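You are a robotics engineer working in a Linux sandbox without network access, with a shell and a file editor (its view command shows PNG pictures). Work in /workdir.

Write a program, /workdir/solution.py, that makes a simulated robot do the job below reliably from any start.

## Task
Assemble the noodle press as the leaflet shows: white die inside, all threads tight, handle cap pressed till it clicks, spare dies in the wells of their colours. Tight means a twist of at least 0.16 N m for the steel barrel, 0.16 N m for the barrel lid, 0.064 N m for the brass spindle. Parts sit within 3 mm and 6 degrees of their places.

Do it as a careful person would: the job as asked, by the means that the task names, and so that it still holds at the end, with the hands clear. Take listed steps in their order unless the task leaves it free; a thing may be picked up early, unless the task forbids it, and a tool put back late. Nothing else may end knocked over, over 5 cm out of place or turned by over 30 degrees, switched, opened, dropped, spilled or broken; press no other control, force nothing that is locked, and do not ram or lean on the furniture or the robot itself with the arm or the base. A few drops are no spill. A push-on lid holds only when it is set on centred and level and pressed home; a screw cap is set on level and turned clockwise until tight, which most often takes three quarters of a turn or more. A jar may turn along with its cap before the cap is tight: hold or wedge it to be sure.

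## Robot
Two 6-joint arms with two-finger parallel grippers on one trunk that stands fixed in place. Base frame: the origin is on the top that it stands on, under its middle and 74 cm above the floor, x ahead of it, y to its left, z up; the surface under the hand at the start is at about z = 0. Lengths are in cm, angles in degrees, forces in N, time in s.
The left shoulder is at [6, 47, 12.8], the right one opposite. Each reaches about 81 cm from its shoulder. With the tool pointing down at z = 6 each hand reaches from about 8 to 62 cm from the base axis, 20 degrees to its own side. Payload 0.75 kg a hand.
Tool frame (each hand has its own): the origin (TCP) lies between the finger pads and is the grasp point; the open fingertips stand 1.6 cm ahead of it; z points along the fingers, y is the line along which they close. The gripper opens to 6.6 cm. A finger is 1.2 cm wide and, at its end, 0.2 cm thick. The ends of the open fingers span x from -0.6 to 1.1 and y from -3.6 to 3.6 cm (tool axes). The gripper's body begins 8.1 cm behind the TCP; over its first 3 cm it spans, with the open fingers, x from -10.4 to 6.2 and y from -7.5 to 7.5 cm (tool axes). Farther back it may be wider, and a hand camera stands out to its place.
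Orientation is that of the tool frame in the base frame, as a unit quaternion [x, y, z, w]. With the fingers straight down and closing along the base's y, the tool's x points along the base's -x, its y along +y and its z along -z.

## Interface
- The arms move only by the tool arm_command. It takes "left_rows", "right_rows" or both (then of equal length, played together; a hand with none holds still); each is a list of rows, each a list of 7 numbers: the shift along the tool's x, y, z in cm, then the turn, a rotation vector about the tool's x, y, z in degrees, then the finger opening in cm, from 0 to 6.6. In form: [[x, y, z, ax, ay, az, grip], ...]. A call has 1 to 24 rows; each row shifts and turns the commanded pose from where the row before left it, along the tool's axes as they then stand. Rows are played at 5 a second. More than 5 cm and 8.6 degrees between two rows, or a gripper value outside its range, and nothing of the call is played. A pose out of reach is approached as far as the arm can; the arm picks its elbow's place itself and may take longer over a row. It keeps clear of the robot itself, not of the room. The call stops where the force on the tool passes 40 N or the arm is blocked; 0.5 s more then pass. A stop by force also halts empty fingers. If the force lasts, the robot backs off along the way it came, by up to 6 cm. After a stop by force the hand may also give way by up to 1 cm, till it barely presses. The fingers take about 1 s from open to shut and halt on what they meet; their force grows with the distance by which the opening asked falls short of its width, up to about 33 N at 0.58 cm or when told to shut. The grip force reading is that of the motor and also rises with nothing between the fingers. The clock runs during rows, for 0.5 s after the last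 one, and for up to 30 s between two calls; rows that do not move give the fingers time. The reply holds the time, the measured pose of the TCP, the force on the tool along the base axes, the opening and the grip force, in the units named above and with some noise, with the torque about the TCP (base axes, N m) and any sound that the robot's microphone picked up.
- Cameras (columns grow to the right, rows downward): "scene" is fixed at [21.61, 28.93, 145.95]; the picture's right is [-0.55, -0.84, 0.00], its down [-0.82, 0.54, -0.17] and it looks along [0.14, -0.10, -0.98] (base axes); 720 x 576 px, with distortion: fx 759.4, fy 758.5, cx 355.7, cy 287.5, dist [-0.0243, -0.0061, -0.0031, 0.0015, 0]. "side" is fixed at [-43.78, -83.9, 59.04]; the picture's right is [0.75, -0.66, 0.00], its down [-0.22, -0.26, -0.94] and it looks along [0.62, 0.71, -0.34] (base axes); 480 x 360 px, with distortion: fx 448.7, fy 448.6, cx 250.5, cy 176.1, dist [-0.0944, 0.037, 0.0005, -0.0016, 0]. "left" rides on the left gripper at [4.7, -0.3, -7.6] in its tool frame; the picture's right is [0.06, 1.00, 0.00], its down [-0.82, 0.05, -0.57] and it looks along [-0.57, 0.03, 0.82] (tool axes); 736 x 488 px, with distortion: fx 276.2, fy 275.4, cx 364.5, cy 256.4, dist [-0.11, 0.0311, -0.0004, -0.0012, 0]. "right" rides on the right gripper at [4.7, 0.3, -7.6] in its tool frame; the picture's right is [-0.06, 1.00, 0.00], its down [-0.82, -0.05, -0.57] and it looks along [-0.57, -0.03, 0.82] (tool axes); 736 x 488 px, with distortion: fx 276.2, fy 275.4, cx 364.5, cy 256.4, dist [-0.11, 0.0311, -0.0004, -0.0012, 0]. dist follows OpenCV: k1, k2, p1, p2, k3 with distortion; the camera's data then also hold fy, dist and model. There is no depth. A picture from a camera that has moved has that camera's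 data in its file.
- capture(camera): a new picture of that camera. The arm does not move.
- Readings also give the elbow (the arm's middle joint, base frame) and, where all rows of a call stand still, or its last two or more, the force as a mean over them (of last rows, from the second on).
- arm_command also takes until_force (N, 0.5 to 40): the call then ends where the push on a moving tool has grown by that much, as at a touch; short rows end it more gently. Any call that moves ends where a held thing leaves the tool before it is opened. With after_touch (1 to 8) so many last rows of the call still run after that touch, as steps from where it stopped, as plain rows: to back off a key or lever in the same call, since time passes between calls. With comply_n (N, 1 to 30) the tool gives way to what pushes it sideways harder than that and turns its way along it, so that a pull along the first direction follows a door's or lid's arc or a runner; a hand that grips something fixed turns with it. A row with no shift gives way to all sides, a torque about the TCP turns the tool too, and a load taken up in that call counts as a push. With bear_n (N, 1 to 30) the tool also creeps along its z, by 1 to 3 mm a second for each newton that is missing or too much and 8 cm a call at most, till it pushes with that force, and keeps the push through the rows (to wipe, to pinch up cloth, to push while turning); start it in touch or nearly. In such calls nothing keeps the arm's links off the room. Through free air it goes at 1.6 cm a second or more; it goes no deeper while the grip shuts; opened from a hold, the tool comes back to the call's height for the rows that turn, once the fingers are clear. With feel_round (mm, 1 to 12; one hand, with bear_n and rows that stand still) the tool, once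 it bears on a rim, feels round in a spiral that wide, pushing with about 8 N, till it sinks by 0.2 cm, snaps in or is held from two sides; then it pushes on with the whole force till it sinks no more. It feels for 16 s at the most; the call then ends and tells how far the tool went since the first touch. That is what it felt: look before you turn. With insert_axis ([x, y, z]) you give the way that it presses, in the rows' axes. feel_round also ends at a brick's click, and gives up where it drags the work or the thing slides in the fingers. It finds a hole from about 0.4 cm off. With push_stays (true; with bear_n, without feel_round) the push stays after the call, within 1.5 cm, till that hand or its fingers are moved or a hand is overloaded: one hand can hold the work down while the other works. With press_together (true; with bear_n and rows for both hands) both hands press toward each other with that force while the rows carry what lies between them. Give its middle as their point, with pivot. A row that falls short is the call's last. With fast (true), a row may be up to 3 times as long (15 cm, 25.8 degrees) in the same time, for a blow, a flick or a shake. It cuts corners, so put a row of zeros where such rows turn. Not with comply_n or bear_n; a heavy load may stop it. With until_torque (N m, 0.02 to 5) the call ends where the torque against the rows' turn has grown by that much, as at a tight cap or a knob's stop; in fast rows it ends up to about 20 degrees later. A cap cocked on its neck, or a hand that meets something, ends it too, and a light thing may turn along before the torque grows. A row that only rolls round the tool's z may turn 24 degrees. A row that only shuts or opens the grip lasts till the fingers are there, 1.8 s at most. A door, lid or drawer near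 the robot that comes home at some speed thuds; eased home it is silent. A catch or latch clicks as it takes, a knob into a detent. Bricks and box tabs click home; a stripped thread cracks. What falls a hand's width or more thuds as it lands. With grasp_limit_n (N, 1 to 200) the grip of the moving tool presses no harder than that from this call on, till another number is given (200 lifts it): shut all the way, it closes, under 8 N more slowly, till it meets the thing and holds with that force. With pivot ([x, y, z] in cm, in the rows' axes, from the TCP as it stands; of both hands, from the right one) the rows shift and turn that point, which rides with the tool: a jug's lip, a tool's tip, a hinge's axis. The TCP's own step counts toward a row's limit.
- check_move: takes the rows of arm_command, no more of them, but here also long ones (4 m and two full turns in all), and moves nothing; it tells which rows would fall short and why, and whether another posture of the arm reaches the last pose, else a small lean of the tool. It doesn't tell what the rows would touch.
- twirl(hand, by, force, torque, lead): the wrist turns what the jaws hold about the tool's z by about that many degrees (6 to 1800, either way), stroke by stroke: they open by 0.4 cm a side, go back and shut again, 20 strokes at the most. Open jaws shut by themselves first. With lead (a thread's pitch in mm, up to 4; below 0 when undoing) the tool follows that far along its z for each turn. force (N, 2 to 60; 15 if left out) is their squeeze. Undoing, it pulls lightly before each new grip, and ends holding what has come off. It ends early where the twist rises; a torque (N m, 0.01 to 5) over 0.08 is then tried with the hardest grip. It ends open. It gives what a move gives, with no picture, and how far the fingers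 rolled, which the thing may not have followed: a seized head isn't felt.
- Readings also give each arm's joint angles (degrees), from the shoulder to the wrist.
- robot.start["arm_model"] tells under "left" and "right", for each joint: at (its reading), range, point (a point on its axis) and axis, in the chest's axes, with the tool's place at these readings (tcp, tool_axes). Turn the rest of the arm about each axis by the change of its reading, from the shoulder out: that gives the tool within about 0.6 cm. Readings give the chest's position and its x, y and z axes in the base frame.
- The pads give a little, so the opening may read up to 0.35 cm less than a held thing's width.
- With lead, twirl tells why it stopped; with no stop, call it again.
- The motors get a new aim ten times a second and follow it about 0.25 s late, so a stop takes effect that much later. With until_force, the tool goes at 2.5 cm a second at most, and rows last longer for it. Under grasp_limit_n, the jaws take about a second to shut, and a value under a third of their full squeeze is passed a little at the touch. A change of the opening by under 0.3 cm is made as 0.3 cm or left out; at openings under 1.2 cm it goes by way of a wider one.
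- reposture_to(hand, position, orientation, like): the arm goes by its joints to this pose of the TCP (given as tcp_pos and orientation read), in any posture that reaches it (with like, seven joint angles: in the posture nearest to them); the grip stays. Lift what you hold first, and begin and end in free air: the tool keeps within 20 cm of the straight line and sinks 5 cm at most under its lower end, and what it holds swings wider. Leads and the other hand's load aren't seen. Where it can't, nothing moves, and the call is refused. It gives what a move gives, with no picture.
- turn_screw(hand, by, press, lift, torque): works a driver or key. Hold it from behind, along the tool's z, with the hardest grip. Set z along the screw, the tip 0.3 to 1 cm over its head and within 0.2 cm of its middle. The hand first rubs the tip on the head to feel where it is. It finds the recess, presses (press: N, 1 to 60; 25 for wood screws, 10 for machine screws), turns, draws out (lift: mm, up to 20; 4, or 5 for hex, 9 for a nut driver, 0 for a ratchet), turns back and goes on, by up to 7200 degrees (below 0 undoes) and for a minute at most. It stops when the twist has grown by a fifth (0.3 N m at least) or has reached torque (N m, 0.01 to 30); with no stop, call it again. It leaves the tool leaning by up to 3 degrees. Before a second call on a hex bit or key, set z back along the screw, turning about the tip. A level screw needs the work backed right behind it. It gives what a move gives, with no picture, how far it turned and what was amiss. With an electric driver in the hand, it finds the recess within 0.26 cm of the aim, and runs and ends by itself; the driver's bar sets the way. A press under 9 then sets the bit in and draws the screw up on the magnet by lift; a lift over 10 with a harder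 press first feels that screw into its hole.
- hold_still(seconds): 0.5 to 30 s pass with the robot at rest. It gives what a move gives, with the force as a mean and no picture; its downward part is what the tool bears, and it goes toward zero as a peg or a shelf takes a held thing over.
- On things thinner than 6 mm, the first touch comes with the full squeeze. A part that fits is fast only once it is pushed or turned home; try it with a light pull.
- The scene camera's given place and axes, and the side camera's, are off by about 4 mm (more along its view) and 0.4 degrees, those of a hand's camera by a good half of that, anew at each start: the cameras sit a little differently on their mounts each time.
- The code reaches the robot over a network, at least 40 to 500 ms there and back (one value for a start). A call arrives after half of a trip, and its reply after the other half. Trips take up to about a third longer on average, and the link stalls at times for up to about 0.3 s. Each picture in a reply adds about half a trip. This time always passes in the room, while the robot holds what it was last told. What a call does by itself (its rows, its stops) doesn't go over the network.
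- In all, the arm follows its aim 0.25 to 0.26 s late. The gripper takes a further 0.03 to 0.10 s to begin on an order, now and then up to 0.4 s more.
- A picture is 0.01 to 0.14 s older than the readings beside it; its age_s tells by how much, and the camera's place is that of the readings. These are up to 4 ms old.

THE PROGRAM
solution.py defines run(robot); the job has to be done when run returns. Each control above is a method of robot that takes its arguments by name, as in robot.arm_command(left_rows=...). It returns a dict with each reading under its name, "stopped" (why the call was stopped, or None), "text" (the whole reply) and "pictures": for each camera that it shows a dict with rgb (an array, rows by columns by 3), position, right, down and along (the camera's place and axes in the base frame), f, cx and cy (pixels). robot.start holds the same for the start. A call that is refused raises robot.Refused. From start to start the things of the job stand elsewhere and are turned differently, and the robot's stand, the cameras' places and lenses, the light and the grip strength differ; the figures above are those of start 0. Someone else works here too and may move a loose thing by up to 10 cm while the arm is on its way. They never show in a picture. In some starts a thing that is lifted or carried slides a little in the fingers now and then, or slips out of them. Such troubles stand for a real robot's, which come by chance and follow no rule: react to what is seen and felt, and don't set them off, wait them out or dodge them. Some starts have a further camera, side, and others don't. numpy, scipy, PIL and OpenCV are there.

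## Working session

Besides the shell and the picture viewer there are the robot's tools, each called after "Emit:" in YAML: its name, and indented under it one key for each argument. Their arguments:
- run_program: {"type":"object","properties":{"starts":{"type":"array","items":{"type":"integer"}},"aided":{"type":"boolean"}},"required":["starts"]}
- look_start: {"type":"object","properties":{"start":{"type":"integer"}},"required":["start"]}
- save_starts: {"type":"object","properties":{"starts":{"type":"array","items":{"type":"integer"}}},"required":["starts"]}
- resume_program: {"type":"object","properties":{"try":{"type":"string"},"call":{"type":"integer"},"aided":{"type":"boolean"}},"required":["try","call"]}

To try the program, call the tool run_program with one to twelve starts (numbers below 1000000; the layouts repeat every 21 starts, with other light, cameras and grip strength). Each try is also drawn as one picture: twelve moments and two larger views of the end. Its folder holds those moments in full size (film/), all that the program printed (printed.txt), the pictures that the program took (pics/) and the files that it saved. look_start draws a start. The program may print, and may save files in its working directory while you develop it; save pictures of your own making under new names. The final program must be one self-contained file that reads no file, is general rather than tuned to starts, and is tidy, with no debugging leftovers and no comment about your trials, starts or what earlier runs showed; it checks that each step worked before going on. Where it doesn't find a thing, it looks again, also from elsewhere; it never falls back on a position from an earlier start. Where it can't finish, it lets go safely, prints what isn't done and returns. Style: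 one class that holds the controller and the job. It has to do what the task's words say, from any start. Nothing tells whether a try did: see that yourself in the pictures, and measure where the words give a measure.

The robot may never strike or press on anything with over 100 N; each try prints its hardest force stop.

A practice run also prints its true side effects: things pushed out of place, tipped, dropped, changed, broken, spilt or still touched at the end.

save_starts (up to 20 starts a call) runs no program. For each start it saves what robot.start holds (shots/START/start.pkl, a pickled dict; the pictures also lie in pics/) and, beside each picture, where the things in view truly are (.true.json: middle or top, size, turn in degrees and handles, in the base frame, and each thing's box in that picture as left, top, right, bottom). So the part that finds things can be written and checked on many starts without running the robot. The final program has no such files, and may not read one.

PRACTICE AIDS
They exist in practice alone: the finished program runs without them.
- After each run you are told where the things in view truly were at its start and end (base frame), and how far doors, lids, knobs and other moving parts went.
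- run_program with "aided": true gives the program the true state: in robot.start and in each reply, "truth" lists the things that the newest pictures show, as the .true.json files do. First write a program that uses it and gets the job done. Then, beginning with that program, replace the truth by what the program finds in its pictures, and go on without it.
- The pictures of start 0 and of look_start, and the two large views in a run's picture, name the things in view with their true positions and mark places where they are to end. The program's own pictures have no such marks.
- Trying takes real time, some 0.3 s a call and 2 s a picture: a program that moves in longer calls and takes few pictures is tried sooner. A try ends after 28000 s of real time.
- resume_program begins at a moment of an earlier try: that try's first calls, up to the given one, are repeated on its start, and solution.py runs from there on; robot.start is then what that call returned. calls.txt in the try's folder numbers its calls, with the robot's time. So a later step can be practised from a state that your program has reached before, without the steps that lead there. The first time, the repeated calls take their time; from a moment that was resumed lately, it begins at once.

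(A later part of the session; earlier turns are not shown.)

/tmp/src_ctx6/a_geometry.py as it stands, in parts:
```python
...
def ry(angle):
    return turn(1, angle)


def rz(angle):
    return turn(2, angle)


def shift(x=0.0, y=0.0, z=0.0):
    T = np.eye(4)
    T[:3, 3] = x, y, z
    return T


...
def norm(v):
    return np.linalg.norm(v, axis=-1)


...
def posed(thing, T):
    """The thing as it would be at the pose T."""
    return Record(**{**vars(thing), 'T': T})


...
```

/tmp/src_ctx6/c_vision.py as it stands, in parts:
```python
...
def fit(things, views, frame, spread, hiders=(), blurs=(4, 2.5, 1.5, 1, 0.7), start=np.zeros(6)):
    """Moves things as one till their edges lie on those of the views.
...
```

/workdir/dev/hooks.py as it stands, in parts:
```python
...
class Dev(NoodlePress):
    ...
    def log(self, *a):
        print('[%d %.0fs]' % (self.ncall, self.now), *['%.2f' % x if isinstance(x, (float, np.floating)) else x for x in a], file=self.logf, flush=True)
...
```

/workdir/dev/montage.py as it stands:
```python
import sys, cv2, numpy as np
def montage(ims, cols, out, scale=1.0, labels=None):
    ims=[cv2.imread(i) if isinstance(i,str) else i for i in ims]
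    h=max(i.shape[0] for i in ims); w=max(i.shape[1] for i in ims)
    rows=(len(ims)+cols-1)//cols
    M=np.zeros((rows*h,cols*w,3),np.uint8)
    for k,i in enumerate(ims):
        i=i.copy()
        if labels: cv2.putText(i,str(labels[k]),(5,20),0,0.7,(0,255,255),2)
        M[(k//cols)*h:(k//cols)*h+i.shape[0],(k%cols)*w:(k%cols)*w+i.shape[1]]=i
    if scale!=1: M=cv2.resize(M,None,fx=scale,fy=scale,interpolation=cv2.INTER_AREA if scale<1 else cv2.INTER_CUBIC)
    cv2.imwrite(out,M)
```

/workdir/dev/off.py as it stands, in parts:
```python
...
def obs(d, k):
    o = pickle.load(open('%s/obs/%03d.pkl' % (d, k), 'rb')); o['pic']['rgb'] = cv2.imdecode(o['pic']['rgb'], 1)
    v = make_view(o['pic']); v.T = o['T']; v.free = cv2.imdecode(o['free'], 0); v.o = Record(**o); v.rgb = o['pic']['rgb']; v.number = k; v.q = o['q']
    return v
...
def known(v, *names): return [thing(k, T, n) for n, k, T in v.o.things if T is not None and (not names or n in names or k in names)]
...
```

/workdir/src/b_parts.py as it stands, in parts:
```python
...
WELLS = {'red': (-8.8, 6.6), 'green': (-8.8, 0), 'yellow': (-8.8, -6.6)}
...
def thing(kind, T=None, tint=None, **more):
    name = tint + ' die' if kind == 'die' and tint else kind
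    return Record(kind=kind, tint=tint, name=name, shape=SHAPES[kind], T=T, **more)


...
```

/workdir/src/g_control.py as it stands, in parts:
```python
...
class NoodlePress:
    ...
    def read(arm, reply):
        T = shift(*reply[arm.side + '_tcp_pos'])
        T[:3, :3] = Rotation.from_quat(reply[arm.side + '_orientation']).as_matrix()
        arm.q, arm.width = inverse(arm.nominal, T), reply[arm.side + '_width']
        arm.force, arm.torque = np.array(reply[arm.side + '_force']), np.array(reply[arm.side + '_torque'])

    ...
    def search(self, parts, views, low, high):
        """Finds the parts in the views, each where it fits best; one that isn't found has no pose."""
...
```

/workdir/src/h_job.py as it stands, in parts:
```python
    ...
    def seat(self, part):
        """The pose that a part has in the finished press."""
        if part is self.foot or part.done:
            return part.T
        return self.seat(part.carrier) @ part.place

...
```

```bash
cd /workdir && cat > dev/t_rim.py <<'E'
exec(open("/workdir/dev/off.py").read())
import re
for D in sorted(glob.glob('/workdir/runs/02[56]_start*')):
    L=open(D+'/log.txt').read().split('\n'); state=None
    for k,l in enumerate(L):
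        if ' seated ' in l: seated=np.array(re.search(r'seated \[(.*)\]',l)[1].split(),float); state=1
        m=re.search(r'sits (red|green|yellow) die (.*)',l)
        if m and state:
            state=None; n=int(L[k-2].split()[-1]); v=obs(D,n); K=known(v); foot=K[0]; others=[t for t in K[2:] if t.tint!=m[1]+' die']
            f=fit([foot],[v],foot.T,[0.25,0.25,0.2,0.3,0.3,1],K[2:]); seat=f.motion@foot.T@shift(*WELLS[m[1]],1.44); H=[posed(foot,f.motion@foot.T),*others]
            def F(T,sp): return fit([thing('die',T)],[v],T@shift(z=0.8),sp,H,(2.5,1.5,1,0.7))
            a=F(seat,(0.1,0.1,0.01,0.1,0.1,1)); 
            b=max((F(seat@rz(w)@shift(0.25,0,0.21)@ry(-5.6),(0.1,0.1,0.01,0.1,0.1,1)) for w in range(0,360,45)),key=lambda r:r.score)
            c=F(seat,(0.3,0.3,0.3,6,6,1))
            bad=any('askew' in x for x in L[k:k+8]) 
            print(D[-10:],m[1][0],'X' if bad else ' ','in-hand %.2f %.2f %.1f'%(norm(seated[:2]),seated[2],norm(seated[3:5])),'| flat %.2f %.2f'%(a.score,norm(a.step[:2])),'rim %.2f'%b.score,'| free %.2f %.2f z %.2f t %.1f'%(c.score,norm(c.step[:2]),c.step[2],norm(c.step[3:5])))
E
python3 dev/t_rim.py
```

```text
25_start10 r   in-hand 0.13 -0.04 2.0 | flat 0.83 0.09 rim 0.85 | free 0.86 0.13 z 0.12 t 3.4
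25_start10 g   in-hand 0.15 0.21 0.9 | flat 0.83 0.01 rim 0.79 | free 0.84 0.01 z 0.00 t 1.6
25_start10 y   in-hand 0.07 -0.03 2.5 | flat 0.85 0.12 rim 0.84 | free 0.86 0.10 z 0.07 t 3.1
025_start2 r   in-hand 0.13 -0.05 3.3 | flat 0.77 0.22 rim 0.62 | free 0.79 0.22 z 0.02 t 1.3
025_start2 g   in-hand 0.11 0.07 1.2 | flat 0.85 0.12 rim 0.74 | free 0.86 0.09 z -0.01 t 1.6
025_start2 y   in-hand 0.10 -0.02 2.3 | flat 0.84 0.08 rim 0.83 | free 0.83 0.09 z -0.00 t 3.3
025_start3 r   in-hand 0.09 0.14 0.8 | flat 0.80 0.13 rim 0.69 | free 0.83 0.13 z 0.03 t 1.3
025_start3 g   in-hand 0.04 0.02 1.3 | flat 0.87 0.10 rim 0.85 | free 0.87 0.10 z 0.01 t 0.4
025_start3 y   in-hand 0.14 -0.03 2.7 | flat 0.81 0.12 rim 0.83 | free 0.83 0.08 z 0.13 t 3.4
025_start4 r   in-hand 0.14 0.15 1.2 | flat 0.82 0.15 rim 0.74 | free 0.84 0.11 z -0.02 t 1.4
025_start4 g   in-hand 0.17 0.04 4.0 | flat 0.87 0.13 rim 0.85 | free 0.87 0.14 z -0.02 t 1.0
025_start4 y X in-hand 0.12 -0.06 2.5 | flat 0.78 0.16 rim 0.87 | free 0.88 0.14 z 0.29 t 6.1
025_start4 y X in-hand 0.20 0.25 0.2 | flat 0.79 0.08 rim 0.85 | free 0.83 0.14 z 0.31 t 7.2
025_start6 r   in-hand 0.21 0.18 4.0 | flat 0.88 0.03 rim 0.87 | free 0.88 0.04 z -0.04 t 1.0
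025_start6 g   in-hand 0.15 0.05 3.4 | flat 0.87 0.06 rim 0.88 | free 0.88 0.07 z 0.09 t 0.6
025_start6 y   in-hand 0.08 -0.08 1.9 | flat 0.83 0.06 rim 0.83 | free 0.88 0.07 z -0.01 t 3.4
26_start11 r   in-hand 0.09 -0.08 1.6 | flat 0.82 0.16 rim 0.76 | free 0.83 0.14 z -0.00 t 2.1
26_start11 g   in-hand 0.17 0.14 3.3 | flat 0.86 0.13 rim 0.85 | free 0.86 0.13 z 0.03 t 1.8
26_start12 r   in-hand 0.12 -0.12 2.7 | flat 0.86 0.12 rim 0.82 | free 0.87 0.10 z -0.07 t 3.5
26_start12 g   in-hand 0.09 0.11 2.0 | flat 0.88 0.13 rim 0.86 | free 0.88 0.12 z -0.02 t 0.8
26_start12 y   in-hand 0.17 0.21 1.4 | flat 0.85 0.16 rim 0.84 | free 0.87 0.13 z -0.01 t 3.0
26_start13 r   in-hand 0.03 -0.03 3.4 | flat 0.81 0.23 rim 0.62 | free 0.83 0.23 z 0.01 t 1.3
26_start13 g   in-hand 0.13 -0.14 0.9 | flat 0.88 0.12 rim 0.86 | free 0.88 0.14 z -0.02 t 1.7
26_start13 y   in-hand 0.13 -0.04 2.2 | flat 0.84 0.16 rim 0.85 | free 0.87 0.19 z 0.10 t 2.2
26_start14 r X in-hand 0.26 0.05 7.4 | flat 0.53 0.08 rim 0.79 | free 0.79 0.05 z 0.24 t 6.4
26_start14 r   in-hand 0.14 -0.06 2.5 | flat 0.84 0.12 rim 0.86 | free 0.86 0.09 z 0.08 t 3.0
26_start14 g   in-hand 0.09 0.01 2.0 | flat 0.88 0.11 rim 0.88 | free 0.89 0.12 z 0.06 t 4.0
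26_start14 y   in-hand 0.06 -0.07 2.7 | flat 0.85 0.11 rim 0.85 | free 0.87 0.06 z 0.09 t 2.8
26_start15 r   in-hand 0.10 -0.09 0.8 | flat 0.80 0.15 rim 0.68 | free 0.81 0.06 z -0.06 t 1.8
26_start15 g   in-hand 0.09 -0.06 3.5 | flat 0.88 0.05 rim 0.88 | free 0.88 0.05 z -0.07 t 1.0
26_start15 y   in-hand 0.10 -0.01 2.7 | flat 0.83 0.12 rim 0.84 | free 0.86 0.11 z 0.01 t 3.9
026_start5 r   in-hand 0.09 0.21 1.4 | flat 0.85 0.10 rim 0.83 | free 0.85 0.10 z -0.03 t 1.5
026_start5 g   in-hand 0.21 0.14 1.0 | flat 0.80 0.16 rim 0.86 | free 0.87 0.17 z 0.21 t 1.3
026_start5 y X in-hand 0.09 0.04 2.9 | flat 0.77 0.09 rim 0.82 | free 0.81 0.12 z 0.08 t 4.6
026_start7 r X in-hand 0.22 0.12 4.0 | flat 0.52 0.03 rim 0.83 | free 0.85 0.22 z 0.20 t 9.6
026_start7 r   in-hand 0.06 -0.05 2.5 | flat 0.85 0.10 rim 0.80 | free 0.85 0.07 z 0.00 t 2.9
026_start7 g   in-hand 0.09 0.02 2.5 | flat 0.85 0.02 rim 0.80 | free 0.86 0.05 z -0.02 t 2.1
026_start7 y X in-hand 0.17 -0.05 2.3 | flat 0.79 0.22 rim 0.86 | free 0.86 0.35 z 0.25 t 5.7
026_start7 y   in-hand 0.06 -0.00 2.7 | flat 0.82 0.10 rim 0.82 | free 0.83 0.07 z 0.04 t 3.1
026_start9 r   in-hand 0.04 -0.04 2.7 | flat 0.85 0.02 rim 0.85 | free 0.86 0.03 z 0.10 t 3.1
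026_start9 g   in-hand 0.03 -0.14 3.1 | flat 0.87 0.07 rim 0.85 | free 0.87 0.08 z -0.04 t 0.6
026_start9 y   in-hand 0.05 -0.08 2.0 | flat 0.83 0.11 rim 0.81 | free 0.86 0.15 z -0.03 t 3.3
```

```bash
cd /workdir && ls src dev && wc -l src/*.py
```

```text
dev:
__pycache__
an1.py
an2.py
arm.py
build.py
bundle.py
cal1.py
cal2.py
crop.py
dbg.py
ed.py
fing1.py
fing2.py
fit_foot.py
fit_foot2.py
fit_foot3.py
fit_parts.py
full.py
hooks.py
kin.py
ld.py
lg.py
mock.py
mock2.py
montage.py
mv.py
off.py
parts0.py
plot.py
rect.py
sf1.py
sf2.py
sf3.py
shapefit.py
show.py
t_a.py
t_all.py
t_cal.py
t_cal2.py
t_cal3.py
t_col.py
t_det.py
t_id.py
t_id2.py
t_id3.py
t_id4.py
t_load.py
t_m2.py
t_moves.py
t_plan.py
t_rim.py
t_s.py
t_sink.py
t_slip.py
t_sp.py
t_sw.py
t_tips.py
t_w.py
truth.py
upgrade.py
vis.py
x1.py
x10.py
x11.py
x12.py
x2.py
x3.py
x4.py
x5.py
x6.py
x7.py
x8.py
x9.py

src:
a_geometry.py
b_parts.py
c_vision.py
d_search.py
e_arm.py
f_grips.py
g_control.py
h_job.py
  281 src/a_geometry.py
   87 src/b_parts.py
  150 src/c_vision.py
  164 src/d_search.py
  105 src/e_arm.py
   71 src/f_grips.py
  435 src/g_control.py
  491 src/h_job.py
 1784 total
```

```bash
cd /workdir && cat src/g_control.py
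```

```text
class Failure(Exception):
    """A step did not come out as it should."""


class NoodlePress:
    """The controller of both arms, and the job."""

    def __init__(self, robot):
        self.robot = robot
        self.left, self.right = self.arms = [self.make_arm(side) for side in ('left', 'right')]
        self.foot, self.board = thing('foot'), thing('board')
        self.parts = [thing(kind, None, tint, carrier=carrier, place=place, rest=rest, depth=depth,
                            set_on=False, done=False, tries=0)
                      for kind, tint, carrier, place, rest, depth in STEPS]
        self.things = [self.foot, self.board, *self.parts, *(thing('holder', None, 'wood') for _ in range(3))]
        for part in self.parts:
            part.carrier = self.named(part.carrier)
        self.room, self.unseen, self.sights, self.heard, self.at_hand = [], [ANYTHING], [], '', self.parts[0]

    def named(self, name):
        return next(t for t in self.things if t.name == name)

    def other(self, arm):
        return self.right if arm is self.left else self.left

    def rest_of(self, *but):
        return [t for t in self.things if t.T is not None and not any(t is b for b in but)]

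    # ------------------------------------------------------------ readings

    def make_arm(self, side):
        start = self.robot.start
        model = start['arm_model'][side]
        joints = np.array([*(model['point'][k] for k in (1, 3, 5)), model['tcp']])
        arm = Record(side=side, shoulder=np.round(joints[0] + start['chest position'], 1),
                     lengths=norm(np.diff(joints, axis=0)), offset=np.zeros(6), remount=np.zeros(6),
                     grip=OPEN, held=None, hold=None, parked=False)
        arm.root = shift(*arm.shoulder)
        arm.nominal = Record(root=arm.root, lengths=arm.lengths)
        self.read(arm, start)
        self.relax(arm)
        arm.lens = make_view(start['pictures'][side])
        arm.mount = inv(arm.aim) @ arm.lens.T
        arm.base = fixture('base', lathe([(0, 0), (11, 0), (11, 2.5), (6.5, 4), (6.5, 16), (0, 16)],
                                         shift(*arm.shoulder[:2])))
        return arm

    @staticmethod
    def read(arm, reply):
        T = shift(*reply[arm.side + '_tcp_pos'])
        T[:3, :3] = Rotation.from_quat(reply[arm.side + '_orientation']).as_matrix()
        arm.q, arm.width = inverse(arm.nominal, T), reply[arm.side + '_width']
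        arm.force, arm.torque = np.array(reply[arm.side + '_force']), np.array(reply[arm.side + '_torque'])

    @staticmethod
    def tool(arm):
        """The true pose of an arm's tool."""
        return forward(arm, arm.q + arm.offset)

    def call(self, arm, control, **arguments):
        reply = getattr(self.robot, control)(**arguments)
        for each in self.arms:
            self.read(each, reply)
        self.heard += str(reply.get('heard') or '')
        if arm.held:
            arm.held.T = self.tool(arm) @ arm.hold
        return reply

    # ------------------------------------------------------------ moving

    def send(self, arm, aims, **options):
        """Plays commanded poses, one a row; tells why the arm stopped, if it did."""
        rows, T = [], arm.aim
        for aim in aims:
            step = step_of(inv(T) @ aim)
            count = int(max(norm(step[:3]) / 4.8, norm(step[3:]) / 8.3)) + 1
            for A in [between(T, aim, (k + 1) / count) for k in range(count)]:
                row = step_of(inv(T) @ A).round(2)      # the robot takes two decimals
                rows.append([*map(float, row), float(arm.grip)])
                T = T @ nudge(row)
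        for k in range(0, len(rows), 24):
            reply = self.call(arm, 'arm_command', **{arm.side + '_rows': rows[k:k + 24]}, **options)
            if reply['stopped']:
                self.relax(arm)
                return reply['stopped']
        arm.aim = T
        return None

    @staticmethod
    def relax(arm):
        """After a stop, the arm is aimed at where it stands."""
        arm.aim, arm.moves = forward(arm.nominal, arm.q), 0

    def follow(self, arm, path, pace=2.6, rest=1, free=True, **options):
        """Runs along true joint angles at pace cm a row, leading each joint by its sag and friction.

        In free air, what the joints miss at the end corrects the reckoning of where the arm is aimed.
        """
        steps = step_of(inv(forward(arm, path[:-1])) @ forward(arm, path[1:]))
        way = np.r_[0, np.cumsum(np.maximum(norm(steps[:, :3]), norm(steps[:, 3:]) / 2.8) + 1e-9)]
        count = int(way[-1] / pace) + 1
        shares = np.ones(count) if count < 3 else np.r_[0.5, np.ones(count - 1), 0.5, 0.15]
        marks = way[-1] * np.cumsum(shares) / shares.sum()
        aims, last, play = [], arm.q, np.zeros(6)
        for q in np.stack([np.interp(marks, way, angles) for angles in path.T], 1) - arm.offset:
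            play, last = np.clip(play + (q - last) / 0.1, -1, 1), q
            aims.append(forward(arm.nominal, q + trail(q, play)))
        stop = self.send(arm, aims + rest * aims[-1:] + [forward(arm.nominal, q + trail(q, 0))], **options)
        if free and not stop:
            arm.moves += 1
            miss = np.clip(q - arm.q, -1, 1) * np.abs(play)
            arm.aim = forward(arm.nominal, inverse(arm.nominal, arm.aim) - max(1 / (arm.moves + 1), 0.15) * miss)
        return stop

    def slide(self, arm, T, pace=1.0, **options):
        """Moves the tool straight to T."""
        if bend(arm, T) < LOWEST[2] - 3:
            raise Failure('the %s arm does not reach so far' % arm.side)
        return self.follow(arm, straight_line(arm, self.tool(arm), T), pace, **options)

    def settle(self, arm, T, within=0.05, tries=6):
        """Brings the tool to T in free air, closely in all but height."""
        for _ in range(tries):
            now = self.tool(arm)
            miss = (T - now)[:3, 3]
            if norm(miss[:2]) < within and abs(miss[2]) < 0.4 and norm(step_of(inv(now) @ T)[3:]) < 0.7:
                return
            if self.slide(arm, shift(z=-miss[2]) @ T if abs(miss[2]) < 0.4 else T, rest=2):
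                raise Failure('the arm was stopped')

    def set_grip(self, arm, width, **options):
        arm.grip = float(np.clip(width, 0, OPEN))
        self.send(arm, [arm.aim] * 2, **options)

    # ------------------------------------------------------------ keeping clear

    def obstacles(self, arm, *but, other_arm=True):
        other = self.other(arm)
        elbow, wrist, tool = links(other, other.q + other.offset)
        fore = lathe([(0, 0), (5, 0), (5, other.lengths[1]), (0, other.lengths[1])], wrist @ shift(z=-other.lengths[1]))
        hand = lathe([(0, -22), (11, -22), (11, -6), (5, 2), (0, 2)], tool)
        return [TABLE, POST, *self.room, *self.unseen, arm.base, other.base,
                *other_arm * [fixture('other arm', fore, hand)], *self.rest_of(arm.held, *but)]

    @staticmethod
    def clearance(arm, q, width, obstacles, load=None):
        """For each set of true joint angles, the room round hand, forearm and the points of a load."""
        elbow, wrist, tool = links(arm, q)
        balls = hand_balls(width)
        if load is not None:
            balls = np.vstack([balls, np.c_[load, np.zeros(len(load))]])
        fore = np.linspace(elbow[:, :3, 3], wrist[:, :3, 3], 6, axis=1)
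        points = np.concatenate([apply(tool, balls[:, :3]), fore], 1)
        return (gaps(obstacles, points, 7) - np.r_[balls[:, 3], np.full(6, 4.5)]).min(1)

    @staticmethod
    def raised(arm, T, height, reach, swerve):
        """T at that height, swung toward the middle, and drawn in till the wrist is within reach of the shoulder."""
        T = about(arm.shoulder, rz(-swerve * np.sign(arm.shoulder[1]))) @ shift(z=max(height - T[2, 3], 0)) @ T
        way = T[:3, 3] - arm.lengths[2] * T[:3, 2] - arm.shoulder
        beyond = norm(way[:2]) - np.sqrt(max(reach ** 2 - way[2] ** 2, 400))
        return shift(*-max(beyond, 0) * unit(way[:2])) @ T

    def route(self, arm, goal):
        """The lowest way to goal that keeps clear, as true joint angles, or None."""
        if not np.isfinite(strain(arm, goal)):
            return None
        start, obstacles = self.tool(arm), self.obstacles(arm)
        load = apply(arm.hold, corners(arm.held)) if arm.held else None
        width = max(arm.width, arm.grip)
        ends = self.clearance(arm, inverse(arm, np.array([start, goal])), width, obstacles, load)
        best = -1, None
        for swerve, height, reach in [(0, 0, 60), *product((0, 20, -20), (6, 9, 12, 16, 20, 24, 28), (59.5, 52, 44))]:
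            stops = inverse(arm, np.array([start, *(self.raised(arm, T, height, reach, swerve) for T in (start, goal)), goal]))
            if height and not np.isfinite(strain(arm, forward(arm, stops[1:3]))).all():
                continue
            path = np.vstack([joint_line(a, b) for a, b in zip(stops, stops[1:])])
            tips = forward(arm, path)[:, :3, 3]
            need = np.minimum(1.8, np.minimum(*(room - 0.15 + 0.3 * norm(tips - end)
                                                for room, end in zip(ends, tips[[0, -1]]))))
            spare = (self.clearance(arm, path, width, obstacles, load) - need).min()
            if spare >= 0:
                return path
            if spare > best[0]:
                best = spare, path
        return best[1]

    def reach(self, arm, goal):
        """Moves the tool to goal if there is a clear way; tells whether there was one."""
        path = self.route(arm, goal)
        stop = path is not None and self.follow(arm, path)
        if stop:
            raise Failure('the %s arm was %s' % (arm.side, stop))
        return path is not None

    def travel(self, arm, goal):
        if not self.reach(arm, goal):
            raise Failure('there is no clear way for the %s arm' % arm.side)

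    def park(self, arm):
        way = -np.sign(arm.shoulder[1]) * 14
        self.travel(arm, shift(*arm.shoulder[:2], 20) @ rz(way) @ shift(23) @ DOWN)
        arm.parked = True

    def withdraw(self):
        for arm in self.arms:
            if not arm.parked:
                self.park(arm)

    def use(self, arm):
        if not self.other(arm).parked:
            self.park(self.other(arm))
        arm.parked = False

    # ------------------------------------------------------------ looking

    @staticmethod
    def camera(arm, q):
        """The true pose of a hand's camera at the read joint angles q."""
        return forward(arm, q + arm.offset) @ arm.mount @ nudge(arm.remount)

    def look(self, arm):
        """A view from a hand's camera, with the fingers masked."""
        view = make_view(self.robot.capture(camera=arm.side)['pictures'][arm.side])
        view.q = arm.q = inverse(arm.nominal, view.T @ inv(arm.mount))
        view.T, view.arm = self.camera(arm, view.q), arm
        view.free = finger_mask(posed(view, arm.mount @ nudge(arm.remount)), arm.width)
        return view

    def outlooks(self, arm, target, distances, leans=(0, 15, 30, 45)):
        """Tool poses in reach and in free air whose camera has target in the open part of its picture."""
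        turns = np.array([rz(a) @ ry(lean) @ rz(b) @ DOWN for lean in leans
                          for a in range(0, 360, 30 if lean else 360) for b in range(0, 360, 30)])
        poses = np.vstack([shift(*target) @ turns @ shift(*-apply(arm.mount, d * unit(np.array([0, -0.42, 1]))))
                           for d in distances])
        poses = poses[strain(arm, poses) < 0.8]
        if len(poses):
            poses = poses[self.clearance(arm, inverse(arm, poses), OPEN, self.obstacles(arm)) > 2]
        return poses

    def inspect(self, arm, point, count):
        """Views of a point from close by and from unlike sides."""
        self.use(arm)
        poses, views = self.outlooks(arm, point, (14, 17), (0, 15, 30)), []
        while len(poses) and len(views) < count:
            eyes = apply(poses, arm.mount[:3, 3])
            apart = np.min([np.full(len(eyes), 9), *(norm(eyes - view.T[:3, 3]) for view in views)], 0)
            k = (apart - norm(eyes - point) / 2 - 3 * strain(arm, poses) - tilt(poses @ DOWN) / 15
                 - norm(inverse(arm, poses) - arm.q) / 100).argmax()
            if self.reach(arm, poses[k]):
                views.append(self.look(arm))
            poses = np.delete(poses, k, 0)
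        return views

    def find_foot_and_board(self):
        """In the scene, the foot is the largest blue patch, with its wells to one side; the board is the wood round it."""
        view = make_view(self.robot.capture(camera='scene')['pictures']['scene'])
        grid = block((5, -50, 2), (75, 60, 2), CELL).reshape(351, 551, 3)
        red, green, blue = sample(view.image, pixels(view, grid)).transpose(2, 0, 1)
        is_blue = (blue > 1.3 * red + 4) & (blue > green)
        plate, wood = (largest_patch(mask) for mask in (is_blue, (red > 1.15 * green) & (green > 1.2 * blue)))
        wells = cv2.erode(np.uint8(plate & ~is_blue), np.ones((7, 7))) > 0
        if plate.sum() * CELL ** 2 < 220 or wood.sum() * CELL ** 2 < 1800 or not wells.any():
            return
        middle_of_plate = grid[plate].mean(0)
        foot = shift(*middle_of_plate[:2], 1.2) @ rz(heading(middle_of_plate - grid[wells].mean(0))) @ shift(2.9)
        place, size, yaw = cv2.minAreaRect(np.float32(grid[wood][:, :2]))
        board = shift(*place) @ rz(wrap(yaw + 90 * (size[0] > size[1]), 180))
        for t, T in ((self.foot, foot), (self.board, board)):
            t.T = fit([posed(t, T)], [view], T, [2, 2, 1e-3, 1e-3, 1e-3, 10], blurs=(6, 4, 2.5, 1.5, 1)).motion @ T

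    def sight_foot(self, arm):
        """Looks at the foot and adds what that tells about the arm to the calibration."""
        view = self.look(arm)
        if sum(s.arm is arm for s in self.sights) < 3:
            aim_view(view, [self.foot], 70)
        found = fit([self.foot], [view], view.T, [1.5, 1.5, 1.5, 4, 4, 4], blurs=(8, 5, 3, 2, 1.2, 0.8, 0.6))
        if found.score > 0.55 and found.count > 120:
            doubt = inv(found.information) + np.diag([0.03, 0.03, 0.03, 0.08, 0.08, 0.08]) ** 2
            self.sights.append(Record(arm=arm, view=view, q=view.q, weight=np.linalg.cholesky(inv(doubt)).T,
                                      seen=inv(view.T) @ found.motion @ self.foot.T))
            self.calibrate()

    def calibrate(self):
        """Fits the joints' offsets, the cameras' mounts, the arms' bases and the foot's place to the sights of it."""
        spread = np.r_[2, 2, 5, np.tile(np.ravel(DOUBTS), 2)]

        def misfit(x):
            values = x * spread
            self.foot.T = self.rough_foot @ shift(*values[:2]) @ rz(values[2])
            for arm, (offset, remount, root) in zip(self.arms, values[3:].reshape(2, 3, 6)):
                arm.offset, arm.remount, arm.root = offset, remount, arm.nominal.root @ nudge(root)
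            steps = step_of(np.array([inv(self.camera(s.arm, s.q)) @ self.foot.T @ inv(s.seen) for s in self.sights]))
            return np.r_[x, np.ravel([s.weight @ step for s, step in zip(self.sights, steps)])]
        self.fitted = least_squares(misfit, self.fitted, loss='soft_l1', f_scale=3, max_nfev=12).x
        misfit(self.fitted)

    def learn_arm(self, arm, wanted=9):
        """Looks at the foot from postures as unlike as they can be."""
        poses = self.outlooks(arm, apply(self.foot.T, [-3, 0, PLATE]), (21, 27))
        q = inverse(arm, poses) * [1.5, 1.5, 1, 1, 1, 0.4]
        distance = norm(q - q[strain(arm, poses).argmin()])
        chosen = [distance.argmin()]
        while len(chosen) < min(wanted + 4, len(poses)):
            chosen.append(distance.argmax())
            distance = np.minimum(distance, norm(q - q[chosen[-1]]))
        order, rest = chosen[:1], chosen[1:wanted]
        while rest:
            order.append(min(rest, key=lambda k: norm(q[k] - q[order[-1]])))
            rest.remove(order[-1])
        for k in order + chosen[wanted:]:
            if self.reach(arm, poses[k]):
                self.sight_foot(arm)
            if sum(s.arm is arm for s in self.sights) >= wanted:
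                return
        if sum(s.arm is arm for s in self.sights) < 5:
            raise Failure('the %s camera does not make out the foot' % arm.side)

    def survey(self, arm, points, views, distance=27, times=3, most=12):
        """Adds views from this hand till each of the points on its side has been seen so many times."""
        points = points[(points[:, 1] > self.foot.T[1, 3] - 5) == (arm is self.left)]
        if not len(points):
            return
        self.use(arm)
        targets = points[np.unique((points[:, :2] / 11).round(), axis=0, return_index=True)[1]]
        poses = np.vstack([self.outlooks(arm, target, [distance], (0, 20, 35))[::3] for target in targets])
        if not len(poses):
            return
        lens = posed(arm.lens, arm.mount)
        lens.free = finger_mask(lens, OPEN)
        seen = np.array([worth(posed(lens, T @ arm.mount), points) for T in poses])
        need = times - sum((worth(view, points) for view in views), np.zeros(len(points)))
        q, chosen = inverse(arm, poses) * [1.5, 1.5, 1, 0.7, 0.7, 0.5], []
        while len(chosen) < most:
            gain = seen @ np.maximum(need, 0)
            for k in chosen:
                gain *= np.minimum(norm(poses[:, :3, 3] - poses[k, :3, 3]) / 8, 1)
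            if gain.max() < 0.03 * len(points):
                break
            chosen.append(gain.argmax())
            need = need - seen[chosen[-1]]
        here = arm.q * [1.5, 1.5, 1, 0.7, 0.7, 0.5]
        while chosen:
            k = min(chosen, key=lambda k: norm(q[k] - here))
            chosen.remove(k)
            here = q[k]
            if self.reach(arm, poses[k]):
                views.append(self.look(arm))

    def ground(self, low, high):
        """Points all over the free table and board between two corners."""
        points = block((*low, 1.2), (*high, 1.2), 3.5)
        return points[gaps([POST, *self.room, self.left.base, self.right.base], points) > 1]

    def search(self, parts, views, low, high):
        """Finds the parts in the views, each where it fits best; one that isn't found has no pose."""
        for part in parts:
            part.T = None
        views = [without(view, [self.foot, self.board]) for view in views]
        volume = edge_volume(views, low - 3, high + 3, 9)
        free = gaps(self.room, volume.grid + [0, 0, 0.3], 1) > 0
        off_board = gaps([posed(self.board, shift(z=-30) @ self.board.T @ np.diag([1, 1, 50, 1]))], volume.grid)
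        levels = [(0, free & (off_board > -2)), (1.2, off_board < 2)]
        explained = [self.foot, self.board]
        for part in parts:
            known = self.rest_of()
            for t in known:
                if not any(t is e for e in explained):
                    explain(volume, t)
                    explained.append(t)
            part.score = 0.42
            tried = stances(part.kind, heading(self.board.T[:, 0]))
            sunk = [(0.2, off_board < 0), (1.2, off_board < 0)]
            for poses in candidates(volume, part.kind, tried, sunk if part.kind == 'holder' else levels, 7):
                if has_tint(posed(part, poses[0]), best_views(views, centre(posed(part, poses[0]))), known):
                    score, T = locate(part, poses, views, known)
                    if score > part.score and self.lies_well(posed(part, T), known):
                        part.score, part.T = score, T
                if part.score > 0.68:
                    break

    def lies_well(self, part, known):
        """Whether a part at its pose rests on something, and is not sunk into anything."""
        if part.kind == 'holder':
            return tilt(part.T) < 8 and gaps([t for t in known if t is not self.board], centre(part) + [[0, 0, 0.9]]) > 0.8
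        points = np.linspace(apply(part.T, corners(part)), centre(part), 4, endpoint=False).reshape(-1, 3)
        return -0.45 < gaps([TABLE, *known], points).min() < 0.55

    def get_bearings(self):
        """Calibrates both arms on the foot, and finds the board and all that lies about."""
        self.withdraw()
        for _ in range(3):
            if self.foot.T is None:
                self.find_foot_and_board()
        if self.foot.T is None:
            raise Failure('the foot and its board are not in view')
        self.rough_foot, self.fitted = self.foot.T, np.zeros(39)
        self.room, views = surroundings(self.board.T), []
        round_board = self.board.T[:2, 3] + np.outer([-1, 1], [24, 43])
        for arm in self.arms:
            self.use(arm)
            self.learn_arm(arm)
            views += [s.view for s in self.sights if s.arm is arm]
            self.survey(arm, self.ground(*round_board), views)
        for view in views:
            view.T = self.camera(view.arm, view.q)
        T = shift(*(self.foot.T - self.rough_foot)[:2, 3]) @ self.board.T
        self.board.T = fit([posed(self.board, T)], views, T, [1, 1, 1e-3, 1e-3, 1e-3, 2], [self.foot],
                           (10, 6, 4, 2, 1)).motion @ T
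        self.room = surroundings(self.board.T)
        self.search([t for kind in PLAINEST_FIRST for t in self.things if t.kind == kind], views, *round_board)
        missing = [part for part in self.parts if part.T is None]
        if missing:
            for arm in (self.right, self.left):
                self.survey(arm, self.ground(*WORK_AREA), views)
            self.search(missing, views, *WORK_AREA)
        self.unseen, self.sights = [], []

    def find(self, part, near=None):
        """Looks for a part: round a point, if one is given, and then everywhere, twice."""
        areas = [] if near is None else [np.clip([near[:2] - r, near[:2] + r], *WORK_AREA) for r in (5, 14)]
        part.T, self.unseen = None, [ANYTHING]
        for (low, high), distance in zip([*areas, WORK_AREA, WORK_AREA], (20, 24, 27, 22)[-len(areas) - 2:]):
            views = []
            for arm in sorted(self.arms, key=lambda arm: arm.parked):
                self.survey(arm, self.ground(low, high), views, distance)
            self.search([part], views, low, high)
            self.note('find', part.name, len(views), part.score, part.T is not None and (centre(part), tilt(part.T)))
            if part.T is not None:
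                self.unseen = []
                return
        part.tries += 2
        raise Failure('the %s is not to be found' % part.name)
```

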